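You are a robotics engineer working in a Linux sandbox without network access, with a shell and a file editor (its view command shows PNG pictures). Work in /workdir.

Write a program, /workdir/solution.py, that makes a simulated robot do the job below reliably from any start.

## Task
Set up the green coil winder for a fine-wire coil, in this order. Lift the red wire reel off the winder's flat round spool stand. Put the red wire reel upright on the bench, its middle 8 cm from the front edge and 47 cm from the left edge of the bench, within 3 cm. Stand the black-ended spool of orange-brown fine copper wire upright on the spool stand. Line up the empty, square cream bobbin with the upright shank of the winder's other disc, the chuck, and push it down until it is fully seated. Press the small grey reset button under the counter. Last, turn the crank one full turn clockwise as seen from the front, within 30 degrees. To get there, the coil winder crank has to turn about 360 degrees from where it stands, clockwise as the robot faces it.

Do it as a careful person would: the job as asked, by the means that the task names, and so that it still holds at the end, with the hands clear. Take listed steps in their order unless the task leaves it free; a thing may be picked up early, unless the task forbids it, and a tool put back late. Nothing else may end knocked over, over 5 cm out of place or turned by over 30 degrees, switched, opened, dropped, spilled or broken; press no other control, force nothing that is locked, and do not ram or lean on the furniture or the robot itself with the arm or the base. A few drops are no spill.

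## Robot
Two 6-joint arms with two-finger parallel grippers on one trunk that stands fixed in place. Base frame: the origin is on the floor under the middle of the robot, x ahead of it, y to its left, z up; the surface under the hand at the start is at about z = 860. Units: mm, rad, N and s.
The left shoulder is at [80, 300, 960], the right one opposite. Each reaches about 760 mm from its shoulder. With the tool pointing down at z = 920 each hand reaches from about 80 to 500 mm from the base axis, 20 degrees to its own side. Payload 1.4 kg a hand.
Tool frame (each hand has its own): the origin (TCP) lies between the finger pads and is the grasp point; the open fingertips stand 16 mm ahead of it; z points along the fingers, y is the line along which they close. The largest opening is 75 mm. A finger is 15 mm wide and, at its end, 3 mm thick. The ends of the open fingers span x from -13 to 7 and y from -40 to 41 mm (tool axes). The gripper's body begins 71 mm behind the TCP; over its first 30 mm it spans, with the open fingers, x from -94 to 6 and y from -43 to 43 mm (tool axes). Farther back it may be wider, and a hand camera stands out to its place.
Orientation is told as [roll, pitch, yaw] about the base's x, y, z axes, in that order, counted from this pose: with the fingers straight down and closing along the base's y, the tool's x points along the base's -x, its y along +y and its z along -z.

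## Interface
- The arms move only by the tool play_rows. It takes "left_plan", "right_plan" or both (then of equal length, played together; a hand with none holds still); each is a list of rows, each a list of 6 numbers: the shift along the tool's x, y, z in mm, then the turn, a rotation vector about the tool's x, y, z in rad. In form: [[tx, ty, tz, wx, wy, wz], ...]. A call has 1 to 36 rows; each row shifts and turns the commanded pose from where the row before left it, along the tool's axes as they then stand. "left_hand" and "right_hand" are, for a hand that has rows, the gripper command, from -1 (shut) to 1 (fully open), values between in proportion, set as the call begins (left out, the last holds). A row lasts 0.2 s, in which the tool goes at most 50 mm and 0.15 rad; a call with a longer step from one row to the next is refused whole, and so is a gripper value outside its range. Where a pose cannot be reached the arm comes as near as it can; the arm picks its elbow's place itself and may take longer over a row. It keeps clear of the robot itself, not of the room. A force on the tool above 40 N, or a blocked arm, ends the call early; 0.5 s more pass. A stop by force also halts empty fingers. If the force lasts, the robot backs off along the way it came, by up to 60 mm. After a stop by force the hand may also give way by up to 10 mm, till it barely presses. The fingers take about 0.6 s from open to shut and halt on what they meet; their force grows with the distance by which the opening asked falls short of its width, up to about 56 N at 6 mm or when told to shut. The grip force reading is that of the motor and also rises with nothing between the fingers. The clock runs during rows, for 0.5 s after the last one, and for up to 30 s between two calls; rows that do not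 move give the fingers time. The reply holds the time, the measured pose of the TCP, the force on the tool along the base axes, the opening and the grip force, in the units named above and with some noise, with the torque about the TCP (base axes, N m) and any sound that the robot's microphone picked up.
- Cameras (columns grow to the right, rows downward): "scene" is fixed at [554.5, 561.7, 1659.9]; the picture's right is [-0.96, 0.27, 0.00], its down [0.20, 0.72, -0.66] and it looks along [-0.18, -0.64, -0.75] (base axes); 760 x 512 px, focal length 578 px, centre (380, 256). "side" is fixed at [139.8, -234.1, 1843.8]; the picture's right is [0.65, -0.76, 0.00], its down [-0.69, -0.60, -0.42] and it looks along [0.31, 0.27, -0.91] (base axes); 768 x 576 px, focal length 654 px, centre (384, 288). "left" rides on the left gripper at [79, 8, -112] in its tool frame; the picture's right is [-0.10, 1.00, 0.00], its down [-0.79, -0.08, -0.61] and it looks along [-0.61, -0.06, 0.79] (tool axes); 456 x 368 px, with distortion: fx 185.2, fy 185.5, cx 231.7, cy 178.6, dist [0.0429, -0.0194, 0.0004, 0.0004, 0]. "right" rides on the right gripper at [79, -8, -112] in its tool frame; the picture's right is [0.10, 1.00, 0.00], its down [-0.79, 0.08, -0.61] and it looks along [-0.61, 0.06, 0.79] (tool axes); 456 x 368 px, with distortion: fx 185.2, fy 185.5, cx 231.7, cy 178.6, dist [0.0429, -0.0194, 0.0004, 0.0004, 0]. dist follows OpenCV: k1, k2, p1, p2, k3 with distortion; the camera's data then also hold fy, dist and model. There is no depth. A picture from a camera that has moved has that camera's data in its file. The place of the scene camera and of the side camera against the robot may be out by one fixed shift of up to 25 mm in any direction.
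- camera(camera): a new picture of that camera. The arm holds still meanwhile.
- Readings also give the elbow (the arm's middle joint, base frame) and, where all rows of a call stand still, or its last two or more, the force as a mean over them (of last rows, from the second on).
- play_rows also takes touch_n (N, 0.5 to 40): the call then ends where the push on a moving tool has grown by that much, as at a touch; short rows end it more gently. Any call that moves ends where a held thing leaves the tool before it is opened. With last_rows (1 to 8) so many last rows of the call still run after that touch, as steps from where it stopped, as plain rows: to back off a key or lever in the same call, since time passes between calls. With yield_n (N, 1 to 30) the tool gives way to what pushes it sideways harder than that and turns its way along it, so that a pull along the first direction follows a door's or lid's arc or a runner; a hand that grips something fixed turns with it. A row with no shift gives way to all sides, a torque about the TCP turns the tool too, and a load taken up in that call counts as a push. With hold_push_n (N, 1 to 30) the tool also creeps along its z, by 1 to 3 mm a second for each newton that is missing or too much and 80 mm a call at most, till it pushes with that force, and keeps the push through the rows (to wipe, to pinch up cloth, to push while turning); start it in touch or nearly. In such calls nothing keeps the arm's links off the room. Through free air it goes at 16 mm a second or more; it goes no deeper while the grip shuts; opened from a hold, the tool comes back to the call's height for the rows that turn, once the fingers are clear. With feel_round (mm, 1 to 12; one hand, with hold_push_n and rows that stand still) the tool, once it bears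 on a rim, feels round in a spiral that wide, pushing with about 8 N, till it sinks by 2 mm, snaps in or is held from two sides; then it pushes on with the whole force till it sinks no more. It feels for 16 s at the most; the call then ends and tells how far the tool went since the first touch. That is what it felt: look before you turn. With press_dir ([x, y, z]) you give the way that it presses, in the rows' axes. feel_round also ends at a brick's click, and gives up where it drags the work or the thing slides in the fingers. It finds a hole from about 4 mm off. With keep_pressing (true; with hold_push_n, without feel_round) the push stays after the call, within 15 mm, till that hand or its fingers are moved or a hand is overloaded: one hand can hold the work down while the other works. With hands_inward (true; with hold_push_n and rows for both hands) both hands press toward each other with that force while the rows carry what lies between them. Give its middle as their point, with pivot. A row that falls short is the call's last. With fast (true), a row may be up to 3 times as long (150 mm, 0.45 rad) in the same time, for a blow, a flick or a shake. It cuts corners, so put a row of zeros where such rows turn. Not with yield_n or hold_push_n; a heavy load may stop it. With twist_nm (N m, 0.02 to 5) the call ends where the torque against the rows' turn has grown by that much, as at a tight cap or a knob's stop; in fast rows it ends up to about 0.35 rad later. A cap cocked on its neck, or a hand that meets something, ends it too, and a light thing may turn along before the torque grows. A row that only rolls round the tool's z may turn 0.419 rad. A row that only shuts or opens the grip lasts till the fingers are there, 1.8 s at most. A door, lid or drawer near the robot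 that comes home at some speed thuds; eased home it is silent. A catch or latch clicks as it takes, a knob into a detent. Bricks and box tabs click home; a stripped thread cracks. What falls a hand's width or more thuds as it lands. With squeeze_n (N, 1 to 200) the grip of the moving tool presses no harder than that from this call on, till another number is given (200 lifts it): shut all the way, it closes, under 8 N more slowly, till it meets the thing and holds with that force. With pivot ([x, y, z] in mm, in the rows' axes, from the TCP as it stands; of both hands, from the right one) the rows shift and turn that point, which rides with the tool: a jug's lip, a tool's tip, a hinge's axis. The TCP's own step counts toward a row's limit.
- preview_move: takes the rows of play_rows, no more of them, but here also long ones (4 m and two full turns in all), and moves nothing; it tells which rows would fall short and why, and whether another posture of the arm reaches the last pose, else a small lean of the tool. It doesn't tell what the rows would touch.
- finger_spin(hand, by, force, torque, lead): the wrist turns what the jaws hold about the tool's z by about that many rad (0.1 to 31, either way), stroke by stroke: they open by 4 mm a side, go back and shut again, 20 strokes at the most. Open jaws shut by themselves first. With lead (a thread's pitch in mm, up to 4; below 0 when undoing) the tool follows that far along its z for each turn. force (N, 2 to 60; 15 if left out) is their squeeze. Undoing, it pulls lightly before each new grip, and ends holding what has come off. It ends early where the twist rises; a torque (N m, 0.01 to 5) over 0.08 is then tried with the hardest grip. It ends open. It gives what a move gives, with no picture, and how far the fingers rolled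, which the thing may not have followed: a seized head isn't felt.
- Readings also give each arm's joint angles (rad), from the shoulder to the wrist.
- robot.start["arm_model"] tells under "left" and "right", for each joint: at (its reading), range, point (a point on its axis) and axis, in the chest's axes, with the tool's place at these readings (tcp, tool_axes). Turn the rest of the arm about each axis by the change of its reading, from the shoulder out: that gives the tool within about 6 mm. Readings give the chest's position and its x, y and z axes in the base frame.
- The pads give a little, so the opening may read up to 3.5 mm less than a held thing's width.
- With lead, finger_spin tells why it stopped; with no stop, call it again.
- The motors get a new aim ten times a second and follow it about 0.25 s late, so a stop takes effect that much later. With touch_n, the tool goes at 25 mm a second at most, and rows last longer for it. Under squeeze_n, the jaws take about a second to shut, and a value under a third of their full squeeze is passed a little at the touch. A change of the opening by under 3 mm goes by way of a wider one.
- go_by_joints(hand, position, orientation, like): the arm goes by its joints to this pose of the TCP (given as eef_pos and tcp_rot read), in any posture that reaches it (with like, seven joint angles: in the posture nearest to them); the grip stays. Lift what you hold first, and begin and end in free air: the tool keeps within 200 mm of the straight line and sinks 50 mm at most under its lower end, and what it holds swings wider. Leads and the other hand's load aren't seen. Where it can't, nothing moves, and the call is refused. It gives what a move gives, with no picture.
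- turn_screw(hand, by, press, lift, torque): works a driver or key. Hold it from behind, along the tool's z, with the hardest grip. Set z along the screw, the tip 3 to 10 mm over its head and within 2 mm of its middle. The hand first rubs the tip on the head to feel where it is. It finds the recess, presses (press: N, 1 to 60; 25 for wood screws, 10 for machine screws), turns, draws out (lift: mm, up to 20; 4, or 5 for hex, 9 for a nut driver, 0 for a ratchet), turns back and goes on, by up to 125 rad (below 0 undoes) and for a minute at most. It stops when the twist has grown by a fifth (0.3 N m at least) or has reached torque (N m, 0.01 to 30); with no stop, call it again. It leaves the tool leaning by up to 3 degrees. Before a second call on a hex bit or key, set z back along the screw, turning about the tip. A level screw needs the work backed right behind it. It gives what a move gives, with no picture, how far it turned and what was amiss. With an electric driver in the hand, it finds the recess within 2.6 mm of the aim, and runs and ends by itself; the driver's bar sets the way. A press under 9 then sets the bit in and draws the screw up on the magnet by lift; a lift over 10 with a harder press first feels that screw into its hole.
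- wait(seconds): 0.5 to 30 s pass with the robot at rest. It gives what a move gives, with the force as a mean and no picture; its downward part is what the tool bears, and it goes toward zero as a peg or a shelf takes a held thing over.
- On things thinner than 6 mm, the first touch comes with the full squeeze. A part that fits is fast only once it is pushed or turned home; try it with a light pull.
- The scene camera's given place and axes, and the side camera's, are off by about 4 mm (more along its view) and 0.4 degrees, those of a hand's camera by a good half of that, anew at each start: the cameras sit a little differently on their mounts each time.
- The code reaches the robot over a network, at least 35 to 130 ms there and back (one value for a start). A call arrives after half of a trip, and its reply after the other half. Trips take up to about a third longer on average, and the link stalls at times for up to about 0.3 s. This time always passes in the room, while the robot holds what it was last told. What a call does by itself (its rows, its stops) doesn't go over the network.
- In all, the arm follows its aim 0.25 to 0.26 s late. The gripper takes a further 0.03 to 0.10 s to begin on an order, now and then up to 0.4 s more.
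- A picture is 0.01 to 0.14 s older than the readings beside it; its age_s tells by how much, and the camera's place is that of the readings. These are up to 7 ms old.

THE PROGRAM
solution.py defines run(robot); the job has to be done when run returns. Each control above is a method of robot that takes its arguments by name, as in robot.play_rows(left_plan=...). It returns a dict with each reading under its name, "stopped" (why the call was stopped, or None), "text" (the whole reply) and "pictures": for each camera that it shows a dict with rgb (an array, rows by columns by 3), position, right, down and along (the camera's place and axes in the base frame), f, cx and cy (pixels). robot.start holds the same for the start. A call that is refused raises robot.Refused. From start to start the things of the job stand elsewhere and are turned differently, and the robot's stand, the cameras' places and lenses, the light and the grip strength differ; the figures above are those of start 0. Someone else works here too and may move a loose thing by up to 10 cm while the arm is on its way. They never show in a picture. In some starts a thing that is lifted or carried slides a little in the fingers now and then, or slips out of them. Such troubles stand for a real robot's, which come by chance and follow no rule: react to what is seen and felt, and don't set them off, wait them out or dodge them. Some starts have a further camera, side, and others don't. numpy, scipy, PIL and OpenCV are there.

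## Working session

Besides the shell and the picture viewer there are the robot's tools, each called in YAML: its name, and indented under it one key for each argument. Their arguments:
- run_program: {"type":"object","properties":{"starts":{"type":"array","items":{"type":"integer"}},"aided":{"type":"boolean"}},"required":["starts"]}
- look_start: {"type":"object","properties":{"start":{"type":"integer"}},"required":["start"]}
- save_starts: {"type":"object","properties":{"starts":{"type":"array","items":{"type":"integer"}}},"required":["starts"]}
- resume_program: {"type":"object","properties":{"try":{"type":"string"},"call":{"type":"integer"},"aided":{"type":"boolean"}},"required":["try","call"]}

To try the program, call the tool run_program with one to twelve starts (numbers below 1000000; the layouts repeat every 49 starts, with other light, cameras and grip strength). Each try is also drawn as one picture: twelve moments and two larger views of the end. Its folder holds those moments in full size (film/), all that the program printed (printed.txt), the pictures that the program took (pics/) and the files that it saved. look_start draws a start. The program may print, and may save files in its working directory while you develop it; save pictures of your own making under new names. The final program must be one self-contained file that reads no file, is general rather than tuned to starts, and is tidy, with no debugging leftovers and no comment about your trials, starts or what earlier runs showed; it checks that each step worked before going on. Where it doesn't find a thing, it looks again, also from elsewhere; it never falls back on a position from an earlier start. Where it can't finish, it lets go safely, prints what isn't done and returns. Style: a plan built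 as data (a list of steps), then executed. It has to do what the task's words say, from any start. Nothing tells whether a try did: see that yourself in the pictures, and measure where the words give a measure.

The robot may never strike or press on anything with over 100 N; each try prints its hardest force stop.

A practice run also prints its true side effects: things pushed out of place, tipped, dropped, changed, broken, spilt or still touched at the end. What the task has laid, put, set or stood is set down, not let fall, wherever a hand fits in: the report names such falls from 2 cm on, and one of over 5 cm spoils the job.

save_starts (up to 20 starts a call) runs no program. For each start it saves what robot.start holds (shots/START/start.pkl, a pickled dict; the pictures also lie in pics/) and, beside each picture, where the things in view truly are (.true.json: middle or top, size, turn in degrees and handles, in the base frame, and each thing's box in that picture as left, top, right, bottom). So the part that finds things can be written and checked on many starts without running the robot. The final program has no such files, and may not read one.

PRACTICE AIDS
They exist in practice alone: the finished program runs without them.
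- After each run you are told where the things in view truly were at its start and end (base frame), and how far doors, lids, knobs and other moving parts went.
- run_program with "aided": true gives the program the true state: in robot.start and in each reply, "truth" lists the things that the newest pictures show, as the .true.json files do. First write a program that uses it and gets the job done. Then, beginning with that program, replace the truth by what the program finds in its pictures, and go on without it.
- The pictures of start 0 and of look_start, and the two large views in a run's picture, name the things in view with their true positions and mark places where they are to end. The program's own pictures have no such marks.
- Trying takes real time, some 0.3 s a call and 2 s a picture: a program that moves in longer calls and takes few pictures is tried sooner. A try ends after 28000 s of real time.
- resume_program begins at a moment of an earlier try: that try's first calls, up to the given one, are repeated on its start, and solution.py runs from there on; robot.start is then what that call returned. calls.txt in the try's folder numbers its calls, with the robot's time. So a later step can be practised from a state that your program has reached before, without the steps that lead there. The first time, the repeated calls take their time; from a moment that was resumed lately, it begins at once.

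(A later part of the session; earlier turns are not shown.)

run_program:
  starts: [1,3,11,19,23,26]
  aided: true

```text
start 1: the program ran to its end; ended at 338 s after 172 calls; force stops 0; side effects: none; picture: runs/015_start1/film.png
truly, at the start (base frame, mm): insulated wire reel middle [602.0, -47.0, 1001.0], turned -108.0 degrees; fine copper wire spool middle [438.0, 62.0, 885.0], turned 153.0 degrees; winder spool stand top [610.0, -55.0, 984.0], turned -90.0 degrees; coil bobbin middle [652.0, 213.0, 882.0], turned 87.0 degrees; winder chuck top [590.0, 80.0, 987.0], turned -90.0 degrees; coil winder reset button middle [507.0, 85.0, 898.0], slid to -0.0 (shut 0.0, open 3.0); coil winder crank middle [475.0, -40.0, 899.0], turned to -0.0 degrees (shut 0.0, open 360.0); new field coil middle [457.0, -370.0, 876.0], turned -90.0 degrees; varnish tin middle [617.0, -370.0, 890.0], turned -90.0 degrees; varnish brush middle [557.0, -480.0, 867.0], turned -170.0 degrees; winding bench left drawer middle [584.0, -200.0, 743.0], slid to 0.0 (shut 0.0, open 386.0); coil winder spindle middle [590.0, 80.0, 986.0], turned to 0.0 degrees (shut 0.0, open 360.0)
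truly, at the end (base frame, mm): insulated wire reel middle [457.0, -170.0, 877.0], turned -121.0 degrees; fine copper wire spool middle [611.0, -55.0, 1009.0], turned 153.0 degrees; winder spool stand top [610.0, -55.0, 984.0], turned -90.0 degrees; coil bobbin middle [591.0, 78.0, 1009.0], turned 70.0 degrees; winder chuck top [590.0, 80.0, 987.0], turned -111.0 degrees; coil winder reset button middle [507.0, 85.0, 898.0], slid to -0.0 (shut 0.0, open 3.0); coil winder crank middle [475.0, -42.0, 899.0], turned to 357.4 degrees (shut 0.0, open 360.0); new field coil middle [457.0, -370.0, 876.0], turned -90.0 degrees; varnish brush middle [557.0, -480.0, 867.0], turned -170.0 degrees; varnish tin middle [617.0, -370.0, 890.0], turned -90.0 degrees; coil winder spindle middle [590.0, 80.0, 986.0], turned to 2859.1 degrees (shut 0.0, open 360.0)
truly, parts that move: coil winder reset button slides from 0 (shut) to 3 (open) mm: -0 at the start, -0 to 2.3 on the way, -0 at the end; coil winder crank turns from 0 (shut) to 360 (open) degrees: -0 at the start, -0.5 to 357.4 on the way, 357.4 at the end; winding bench left drawer slides from 0 (shut) to 386 (open) mm: 0 at the start, 0 to 0 on the way, 0 at the end; coil winder spindle turns from 0 (shut) to 360 (open) degrees: 0 at the start, -4.2 to 2859.1 on the way, 2859.1 at the end
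Trouble: the crank is not to be seen.
Trouble: the crank is not to be seen.
Trouble: the crank is not to be seen.
The winder is set up.

start 3: the program ran to its end; ended at 561 s after 292 calls; force stops 1, the hardest at 40 N; side effects: none; picture: runs/015_start3/film.png
truly, at the start (base frame, mm): insulated wire reel middle [715.0, 296.0, 1001.0], turned -60.0 degrees; winding bench top [860.0, -350.0, 860.0], turned -90.0 degrees; fine copper wire spool middle [598.0, 501.0, 885.0], turned 108.0 degrees; winder spool stand top [760.0, 295.0, 984.0], turned -90.0 degrees; coil bobbin middle [682.0, 560.0, 882.0], turned 2.0 degrees; winder chuck top [740.0, 430.0, 987.0], turned -90.0 degrees; coil winder reset button middle [657.0, 435.0, 898.0], slid to -0.0 (shut 0.0, open 3.0); coil winder crank middle [625.0, 310.0, 899.0], turned to -0.0 degrees (shut 0.0, open 360.0); varnish brush middle [686.0, -130.0, 867.0], turned -170.0 degrees; new field coil middle [586.0, -20.0, 876.0], turned -90.0 degrees; coil winder spindle middle [740.0, 430.0, 986.0], turned to 0.0 degrees (shut 0.0, open 360.0); winding bench left drawer middle [734.0, 150.0, 743.0], slid to 0.0 (shut 0.0, open 386.0); varnish tin middle [746.0, -20.0, 890.0], turned -90.0 degrees
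truly, at the end (base frame, mm): insulated wire reel middle [598.0, 185.0, 877.0], turned -58.0 degrees; fine copper wire spool middle [759.0, 295.0, 1009.0], turned 103.0 degrees; winder spool stand top [760.0, 295.0, 984.0], turned -90.0 degrees; coil bobbin middle [742.0, 431.0, 1009.0], turned -1.0 degrees; winder chuck top [740.0, 430.0, 987.0], turned -90.0 degrees; coil winder reset button middle [657.0, 435.0, 898.0], slid to -0.0 (shut 0.0, open 3.0); coil winder crank middle [625.0, 310.0, 899.0], turned to 360.0 degrees (shut 0.0, open 360.0)
truly, parts that move: coil winder reset button slides from 0 (shut) to 3 (open) mm: -0 at the start, -0 to 3 on the way, -0 at the end; coil winder crank turns from 0 (shut) to 360 (open) degrees: -0 at the start, -0.2 to 360 on the way, 360 at the end; coil winder spindle turns from 0 (shut) to 360 (open) degrees: 0 at the start, -1.6 to 2880.2 on the way, 2880.2 at the end; winding bench left drawer slides from 0 (shut) to 386 (open) mm: 0 at the start, 0 to 0 on the way, 0 at the end
Trouble: the red wire reel does not go down into its place.
Trouble: the red wire reel does not go down into its place.
Trouble: the red wire reel does not go down into its place.
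Trouble: the left arm was stopped: stopped in row 10 (left hand): the held thing left the tool; the commanded pose is now the measured one.
Trouble: the left arm fell short of its way.
Trouble: the left arm fell short of its way.
Trouble: the left arm was stopped: stopped in row 4 (left hand): the force on the tool passed its limit at 40 N (the readings are from after the stop); the commanded pose is now the measured one.
The winder is set up.

start 11: the program ran to its end; ended at 307 s after 141 calls; force stops 0; side effects: none; picture: runs/015_start11/film.png
truly, at the start (base frame, mm): insulated wire reel middle [592.0, -156.0, 1001.0], turned -7.0 degrees; fine copper wire spool middle [453.0, 2.0, 885.0], turned 101.0 degrees; winder spool stand top [610.0, -155.0, 984.0], turned -90.0 degrees; coil bobbin middle [529.0, 166.0, 882.0], turned -50.0 degrees; winder chuck top [590.0, -20.0, 987.0], turned -90.0 degrees; coil winder reset button middle [507.0, -15.0, 898.0], slid to -0.0 (shut 0.0, open 3.0); coil winder crank middle [475.0, -140.0, 899.0], turned to -0.0 degrees (shut 0.0, open 360.0); new field coil middle [454.0, -470.0, 876.0], turned -90.0 degrees; winding bench left drawer middle [584.0, -300.0, 743.0], slid to 0.0 (shut 0.0, open 386.0); varnish tin middle [614.0, -470.0, 890.0], turned -90.0 degrees; varnish brush middle [554.0, -580.0, 867.0], turned -170.0 degrees; coil winder spindle middle [590.0, -20.0, 986.0], turned to 0.0 degrees (shut 0.0, open 360.0)
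truly, at the end (base frame, mm): insulated wire reel middle [457.0, -270.0, 877.0], turned -8.0 degrees; fine copper wire spool middle [614.0, -154.0, 1009.0], turned 86.0 degrees; winder spool stand top [610.0, -155.0, 984.0], turned -90.0 degrees; coil bobbin middle [590.0, -19.0, 1009.0], turned -85.0 degrees; winder chuck top [590.0, -20.0, 987.0], turned -82.0 degrees; coil winder reset button middle [507.0, -15.0, 898.0], slid to -0.0 (shut 0.0, open 3.0); coil winder crank middle [475.0, -139.0, 899.0], turned to 361.0 degrees (shut 0.0, open 360.0); new field coil middle [454.0, -470.0, 876.0], turned -90.0 degrees; varnish tin middle [614.0, -470.0, 890.0], turned -90.0 degrees; varnish brush middle [554.0, -580.0, 867.0], turned -170.0 degrees; winding bench left drawer middle [584.0, -300.0, 743.0], slid to 0.0 (shut 0.0, open 386.0)
truly, parts that move: coil winder reset button slides from 0 (shut) to 3 (open) mm: -0 at the start, -0 to 2.5 on the way, -0 at the end; coil winder crank turns from 0 (shut) to 360 (open) degrees: -0 at the start, -0 to 361 on the way, 361 at the end; winding bench left drawer slides from 0 (shut) to 386 (open) mm: 0 at the start, 0 to 0 on the way, 0 at the end; coil winder spindle turns from 0 (shut) to 360 (open) degrees: 0 at the start, 0 to 2887.9 on the way, 2887.9 at the end; blue component cabinet valves drawer slides from 0 (shut) to 125 (open) mm: -0 at the start, -0 to -0 on the way, -0 at the end
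The winder is set up.

start 19: the program ran to its end; ended at 330 s after 151 calls; force stops 0; side effects: none; picture: runs/015_start19/film.png
truly, at the start (base frame, mm): insulated wire reel middle [524.0, -106.0, 1001.0], turned -28.0 degrees; fine copper wire spool middle [375.0, 177.0, 885.0], turned -23.0 degrees; winder spool stand top [560.0, -105.0, 984.0], turned -90.0 degrees; coil bobbin middle [607.0, 224.0, 882.0], turned -61.0 degrees; winder chuck top [540.0, 30.0, 987.0], turned -90.0 degrees; coil winder reset button middle [457.0, 35.0, 898.0], slid to -0.0 (shut 0.0, open 3.0); coil winder crank middle [425.0, -90.0, 899.0], turned to -0.0 degrees (shut 0.0, open 360.0); new field coil middle [440.0, -374.0, 876.0], turned -90.0 degrees; winding bench left drawer middle [534.0, -250.0, 743.0], slid to 0.0 (shut 0.0, open 386.0); varnish brush middle [540.0, -484.0, 867.0], turned -170.0 degrees; varnish tin middle [600.0, -374.0, 890.0], turned -90.0 degrees; coil winder spindle middle [540.0, 30.0, 986.0], turned to 0.0 degrees (shut 0.0, open 360.0)
truly, at the end (base frame, mm): insulated wire reel middle [412.0, -223.0, 877.0], turned -18.0 degrees; fine copper wire spool middle [559.0, -105.0, 1009.0], turned -42.0 degrees; winder spool stand top [560.0, -105.0, 984.0], turned -90.0 degrees; coil bobbin middle [541.0, 30.0, 1009.0], turned -28.0 degrees; winder chuck top [540.0, 30.0, 987.0], turned -31.0 degrees; coil winder reset button middle [457.0, 35.0, 898.0], slid to -0.0 (shut 0.0, open 3.0); coil winder crank middle [425.0, -95.0, 970.0], turned to 187.4 degrees (shut 0.0, open 360.0); new field coil middle [440.0, -374.0, 876.0], turned -90.0 degrees; varnish brush middle [540.0, -484.0, 867.0], turned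 -170.0 degrees; varnish tin middle [600.0, -374.0, 890.0], turned -90.0 degrees; coil winder spindle middle [540.0, 30.0, 986.0], turned to 1499.2 degrees (shut 0.0, open 360.0); winding bench left drawer middle [534.0, -250.0, 743.0], slid to 0.0 (shut 0.0, open 386.0)
truly, parts that move: coil winder reset button slides from 0 (shut) to 3 (open) mm: -0 at the start, -0 to 3 on the way, -0 at the end; coil winder crank turns from 0 (shut) to 360 (open) degrees: -0 at the start, -0.1 to 218.8 on the way, 187.4 at the end; winding bench left drawer slides from 0 (shut) to 386 (open) mm: 0 at the start, 0 to 0 on the way, 0 at the end; coil winder spindle turns from 0 (shut) to 360 (open) degrees: 0 at the start, -1.1 to 1750.7 on the way, 1499.2 at the end
Trouble: the left arm fell short of its way.
Trouble: the crank is not to be seen.
Trouble: the crank is not to be seen.
Trouble: the crank is not to be seen.
Trouble: the crank is not to be seen.
Trouble: the crank is not to be seen.
Not done: turn the crank one full turn clockwise; take the hands clear and see that all still holds.

start 23: the program ran to its end; ended at 308 s after 150 calls; force stops 0; side effects: none; picture: runs/015_start23/film.png
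truly, at the start (base frame, mm): insulated wire reel middle [611.0, -35.0, 1001.0], turned 46.0 degrees; fine copper wire spool middle [475.0, 140.0, 885.0], turned 84.0 degrees; winder spool stand top [610.0, -55.0, 984.0], turned -90.0 degrees; coil bobbin middle [744.0, 205.0, 882.0], turned -128.0 degrees; winder chuck top [590.0, 80.0, 987.0], turned -90.0 degrees; coil winder reset button middle [507.0, 85.0, 898.0], slid to -0.0 (shut 0.0, open 3.0); coil winder crank middle [475.0, -40.0, 899.0], turned to -0.0 degrees (shut 0.0, open 360.0); new field coil middle [518.0, -370.0, 876.0], turned -90.0 degrees; winding bench left drawer middle [584.0, -200.0, 743.0], slid to 0.0 (shut 0.0, open 386.0); varnish brush middle [618.0, -480.0, 867.0], turned -170.0 degrees; varnish tin middle [678.0, -370.0, 890.0], turned -90.0 degrees; coil winder spindle middle [590.0, 80.0, 986.0], turned to 0.0 degrees (shut 0.0, open 360.0)
truly, at the end (base frame, mm): insulated wire reel middle [456.0, -167.0, 877.0], turned 38.0 degrees; fine copper wire spool middle [608.0, -55.0, 1009.0], turned 92.0 degrees; winder spool stand top [610.0, -55.0, 984.0], turned -90.0 degrees; coil bobbin middle [591.0, 79.0, 1009.0], turned -98.0 degrees; winder chuck top [590.0, 80.0, 987.0], turned -100.0 degrees; coil winder reset button middle [507.0, 85.0, 898.0], slid to -0.0 (shut 0.0, open 3.0); coil winder crank middle [475.0, -41.0, 899.0], turned to 358.8 degrees (shut 0.0, open 360.0); new field coil middle [518.0, -370.0, 876.0], turned -90.0 degrees; varnish brush middle [618.0, -480.0, 867.0], turned -170.0 degrees; coil winder spindle middle [590.0, 80.0, 986.0], turned to 2870.3 degrees (shut 0.0, open 360.0)
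truly, parts that move: coil winder reset button slides from 0 (shut) to 3 (open) mm: -0 at the start, -0 to 2.9 on the way, -0 at the end; coil winder crank turns from 0 (shut) to 360 (open) degrees: -0 at the start, -0.7 to 358.8 on the way, 358.8 at the end; winding bench left drawer slides from 0 (shut) to 386 (open) mm: 0 at the start, 0 to 0 on the way, 0 at the end; coil winder spindle turns from 0 (shut) to 360 (open) degrees: 0 at the start, -5.8 to 2870.3 on the way, 2870.3 at the end
The winder is set up.

start 26: the program ran to its end; ended at 329 s after 150 calls; force stops 0; side effects: none; picture: runs/015_start26/film.png
truly, at the start (base frame, mm): insulated wire reel middle [616.0, -169.0, 1001.0], turned -129.0 degrees; fine copper wire spool middle [429.0, 151.0, 885.0], turned -19.0 degrees; winder spool stand top [610.0, -155.0, 984.0], turned -90.0 degrees; coil bobbin middle [569.0, 165.0, 882.0], turned -170.0 degrees; winder chuck top [590.0, -20.0, 987.0], turned -90.0 degrees; coil winder reset button middle [507.0, -15.0, 898.0], slid to -0.0 (shut 0.0, open 3.0); coil winder crank middle [475.0, -140.0, 899.0], turned to -0.0 degrees (shut 0.0, open 360.0); new field coil middle [518.0, -470.0, 876.0], turned -90.0 degrees; winding bench left drawer middle [584.0, -300.0, 743.0], slid to 0.0 (shut 0.0, open 386.0); varnish tin middle [678.0, -470.0, 890.0], turned -90.0 degrees; varnish brush middle [618.0, -580.0, 867.0], turned -170.0 degrees; coil winder spindle middle [590.0, -20.0, 986.0], turned to 0.0 degrees (shut 0.0, open 360.0)
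truly, at the end (base frame, mm): insulated wire reel middle [465.0, -266.0, 877.0], turned -137.0 degrees; fine copper wire spool middle [607.0, -155.0, 1009.0], turned -34.0 degrees; winder spool stand top [610.0, -155.0, 984.0], turned -90.0 degrees; coil bobbin middle [591.0, -19.0, 1009.0], turned 179.0 degrees; winder chuck top [590.0, -20.0, 987.0], turned -93.0 degrees; coil winder reset button middle [507.0, -15.0, 898.0], slid to -0.0 (shut 0.0, open 3.0); coil winder crank middle [475.0, -140.0, 899.0], turned to 359.6 degrees (shut 0.0, open 360.0); new field coil middle [518.0, -470.0, 876.0], turned -90.0 degrees; winding bench left drawer middle [584.0, -300.0, 743.0], slid to 0.0 (shut 0.0, open 386.0); coil winder spindle middle [590.0, -20.0, 986.0], turned to 2876.5 degrees (shut 0.0, open 360.0)
truly, parts that move: coil winder reset button slides from 0 (shut) to 3 (open) mm: -0 at the start, -0 to 3 on the way, -0 at the end; coil winder crank turns from 0 (shut) to 360 (open) degrees: -0 at the start, -0.5 to 359.6 on the way, 359.6 at the end; winding bench left drawer slides from 0 (shut) to 386 (open) mm: 0 at the start, 0 to 0 on the way, 0 at the end; coil winder spindle turns from 0 (shut) to 360 (open) degrees: 0 at the start, -4.4 to 2876.5 on the way, 2876.5 at the end
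The winder is set up.
```

```bash
cd /workdir && wc -l src/*.py && cat build.py hooks.py lg.sh
```

```text
  182 src/a_geom.py
  121 src/b_shapes.py
  204 src/c_vision.py
   97 src/d_finding.py
   99 src/e_linkage.py
  151 src/f_arm.py
  209 src/g_room.py
  331 src/h_hands.py
   44 src/i_plan.py
 1438 total
import glob,sys
s=''.join(open(f).read() for f in sorted(glob.glob('/workdir/src/*.py')))
for f in sys.argv[1:]: s+='\n\n'+open(f).read()
open('/workdir/solution.py','w').write(s); compile(s,'solution.py','exec'); print(len(s.splitlines()),'lines')
import pickle,time
np.set_printoptions(precision=1,suppress=True,linewidth=200)
LOGF=open('log.txt','w')
def log(*a): print(*a,file=LOGF,flush=True)
class Spy:
    def __init__(s,r): s.r=r;s.start=r.start;s.Refused=r.Refused;s.last=r.start;s.pics=0;s.truth=None;s.cmd={h:Pose(r.start[h+'_eef_pos'],Rotation.from_euler('xyz',r.start[h+'_tcp_rot']).as_matrix()@DOWN) for h in('left','right')}
    def __getattr__(s,n):
        def f(**k):
            x=getattr(s.r,n)(**k)
            for h in s.cmd:
                for row in k.get(h+'_plan',[]): s.cmd[h]=s.cmd[h]@Pose(row[:3],turn(row[3:]))
            if n!='camera':
                s.last=x
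                for key in x:
                    if 'sound' in key or 'reach' in key or 'heard' in key: log('NOTE',key,x[key])
            else: s.pics+=1;s.truth=x.get('truth')
            return x
        return f
NAMES={REEL:'insulated wire reel',SPOOL:'fine copper wire spool',BOBBIN:'coil bobbin'}
G={}
def fmt(P): return np.array2string(aim_of(P),precision=1)
def tfmt(P): return f'{P.p} yaw {P.yaw:.1f} lean {P.lean:.1f}'
def wrap(cls,name,before=None,after=None):
    f=getattr(cls,name) if cls else globals()[name]
    def g(*a,**k):
        if before: before(*a,**k)
        r=f(*a,**k)
        if after: after(r,*a,**k)
        return r
    if cls: setattr(cls,name,g)
    else: globals()[name]=g
def state(a):
    l=G['robot'].last;h=a.hand
    return f"t{l['time_s']} F{np.array(l[h+'_ft_force'])} w{a.width} g{l[h+'_grip_force']}"
def _fol(r,a,path,*x,**k):
    g=path[-1].gap(a.pose);log(f"  {a.hand[0]} go {len(path.p)} to {fmt(path[-1])} miss {g[:3]} {np.degrees(g[3:])} {state(a)}", G['robot'].last.get('sound','') )
wrap(Arm,'follow',after=_fol)
wrap(Arm,'open_to',after=lambda r,a,w,**k:log(f'  {a.hand[0]} open_to {w:.0f} {state(a)}'))
def _lb(a,*x): G['before']=a.pose;G['n']=G.get('n',0)
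def _la(v,a,*x):
    g=G['before'].gap(a.pose);log(f"  {a.hand[0]} look#{G['robot'].pics} aligned {v.aligned} fix {g[:3]} {np.degrees(g[3:])} doubt {a.doubt(a.pose):.1f}")
wrap(Arm,'look',_lb,_la)
def true_of(thing):
    for t in G['robot'].truth or []:
        if t['name']==NAMES[thing]: return f"TRUE mid {np.array(t['centre'])-G['O']} yaw {t['yaw']} tilt {t.get('tilt')}"
    return ''
wrap(None,'locate',after=lambda r,*a,**k:G.__setitem__('fit',r))
wrap(None,'likeness',after=lambda r,*a,**k:G.__setitem__('like',r))
VIEWS=[]
def tru(name):
    for t in G['robot'].truth or []:
        if t['name']==name: return t
def pack(v): return (v.rgb.astype(np.uint8),v.free>0,v.pose.p,v.pose.R,v.focal,v.centre,v.lens)
def keep(kind,v,**k): VIEWS.append(dict(kind=kind,view=pack(v),pic=G['robot'].pics,O=G.get('O'),truth=G['robot'].truth,places=[(t.name,p.p,p.R) for t,p in G['cell'].room.places.items()],**k))
wrap(Cell,'__init__',after=lambda r,c,*a:G.__setitem__('cell',c))
wrap(Cell,'track',before=lambda c,v,th,pl,sl:(G.__setitem__('like',0),keep('track',v,name=th.name,p=pl.p,R=pl.R,slack=sl,held=bool(c.holder(th)))))
wrap(Cell,'track',after=lambda r,c,v,th,pl,*a:log(f"    track {th.name} sup {G['fit'].support:.2f} n {G['fit'].count} like {G['like']:.2f}",r and f"mid {r(UP*th.height/2)} yaw {r.yaw:.1f} lean {r.lean:.1f} moved {r.p-pl.p}",true_of(th)))
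wrap(Cell,'seek',after=lambda r,c,*a,**k:[log('seek',th.name,tfmt(p),true_of(th)) for th,p in r.items()])
wrap(None,'search',after=lambda r,v,th,lv,*a:r[0]>.15 and log(f"    search#{G['robot'].pics} {th.name} {lv} {r[0]:.2f} {r[1].p}"))
wrap(None,'bench_edge',before=lambda vs,ax,*a:ax or [keep('survey',v) for v in vs],after=lambda r,*a:log('EDGE',r))
wrap(None,'turned_to',before=lambda v,sh,pl,an,*a:keep('crank',v,angles=an),after=lambda r,*a:log('    crank',r and round(r,1),'TRUE',(tru('coil winder crank') or {}).get('now')))
wrap(None,'choose_leg',after=lambda l,room,th,goal:log(f'LEG {th.name} {l.arm.hand} hand {fmt(l.grip.inv)} take {l.take:.0f} leave {l.leave:.0f} cost {l.cost:.1f} to {l.goal.pose.p}'))
wrap(None,'carry_out',before=lambda c,s:log('STEP',s.what))
wrap(Trouble,'__init__',before=lambda t,m:log('TROUBLE',m))
def begin(robot):
    robot=G['robot']=Spy(robot)
    for t in robot.start.get('truth',[]):
        if t['name']=='winder chuck': G['O']=np.array(t['top'])-[0,0,127]
    return robot
_run=run
def run(robot):
    t0=time.process_time()
    try: _run(begin(robot))
    finally: pickle.dump(VIEWS,open('views.pkl','wb'));log('CPU',time.process_time()-t0)
#!/bin/bash
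# short log: lg.sh RUN [regex]
grep -E "${2:-STEP|TROUBLE|LEG|EDGE|seek|track|crank|ZERO|NOTE|CPU}" /workdir/runs/$1/log.txt | sed -E 's/ +/ /g; s/\[ /[/g; s/red wire //; s/fine wire //; s/ t[0-9.]* F/ F/; s/aligned //' | cut -c1-${3:-170}
```

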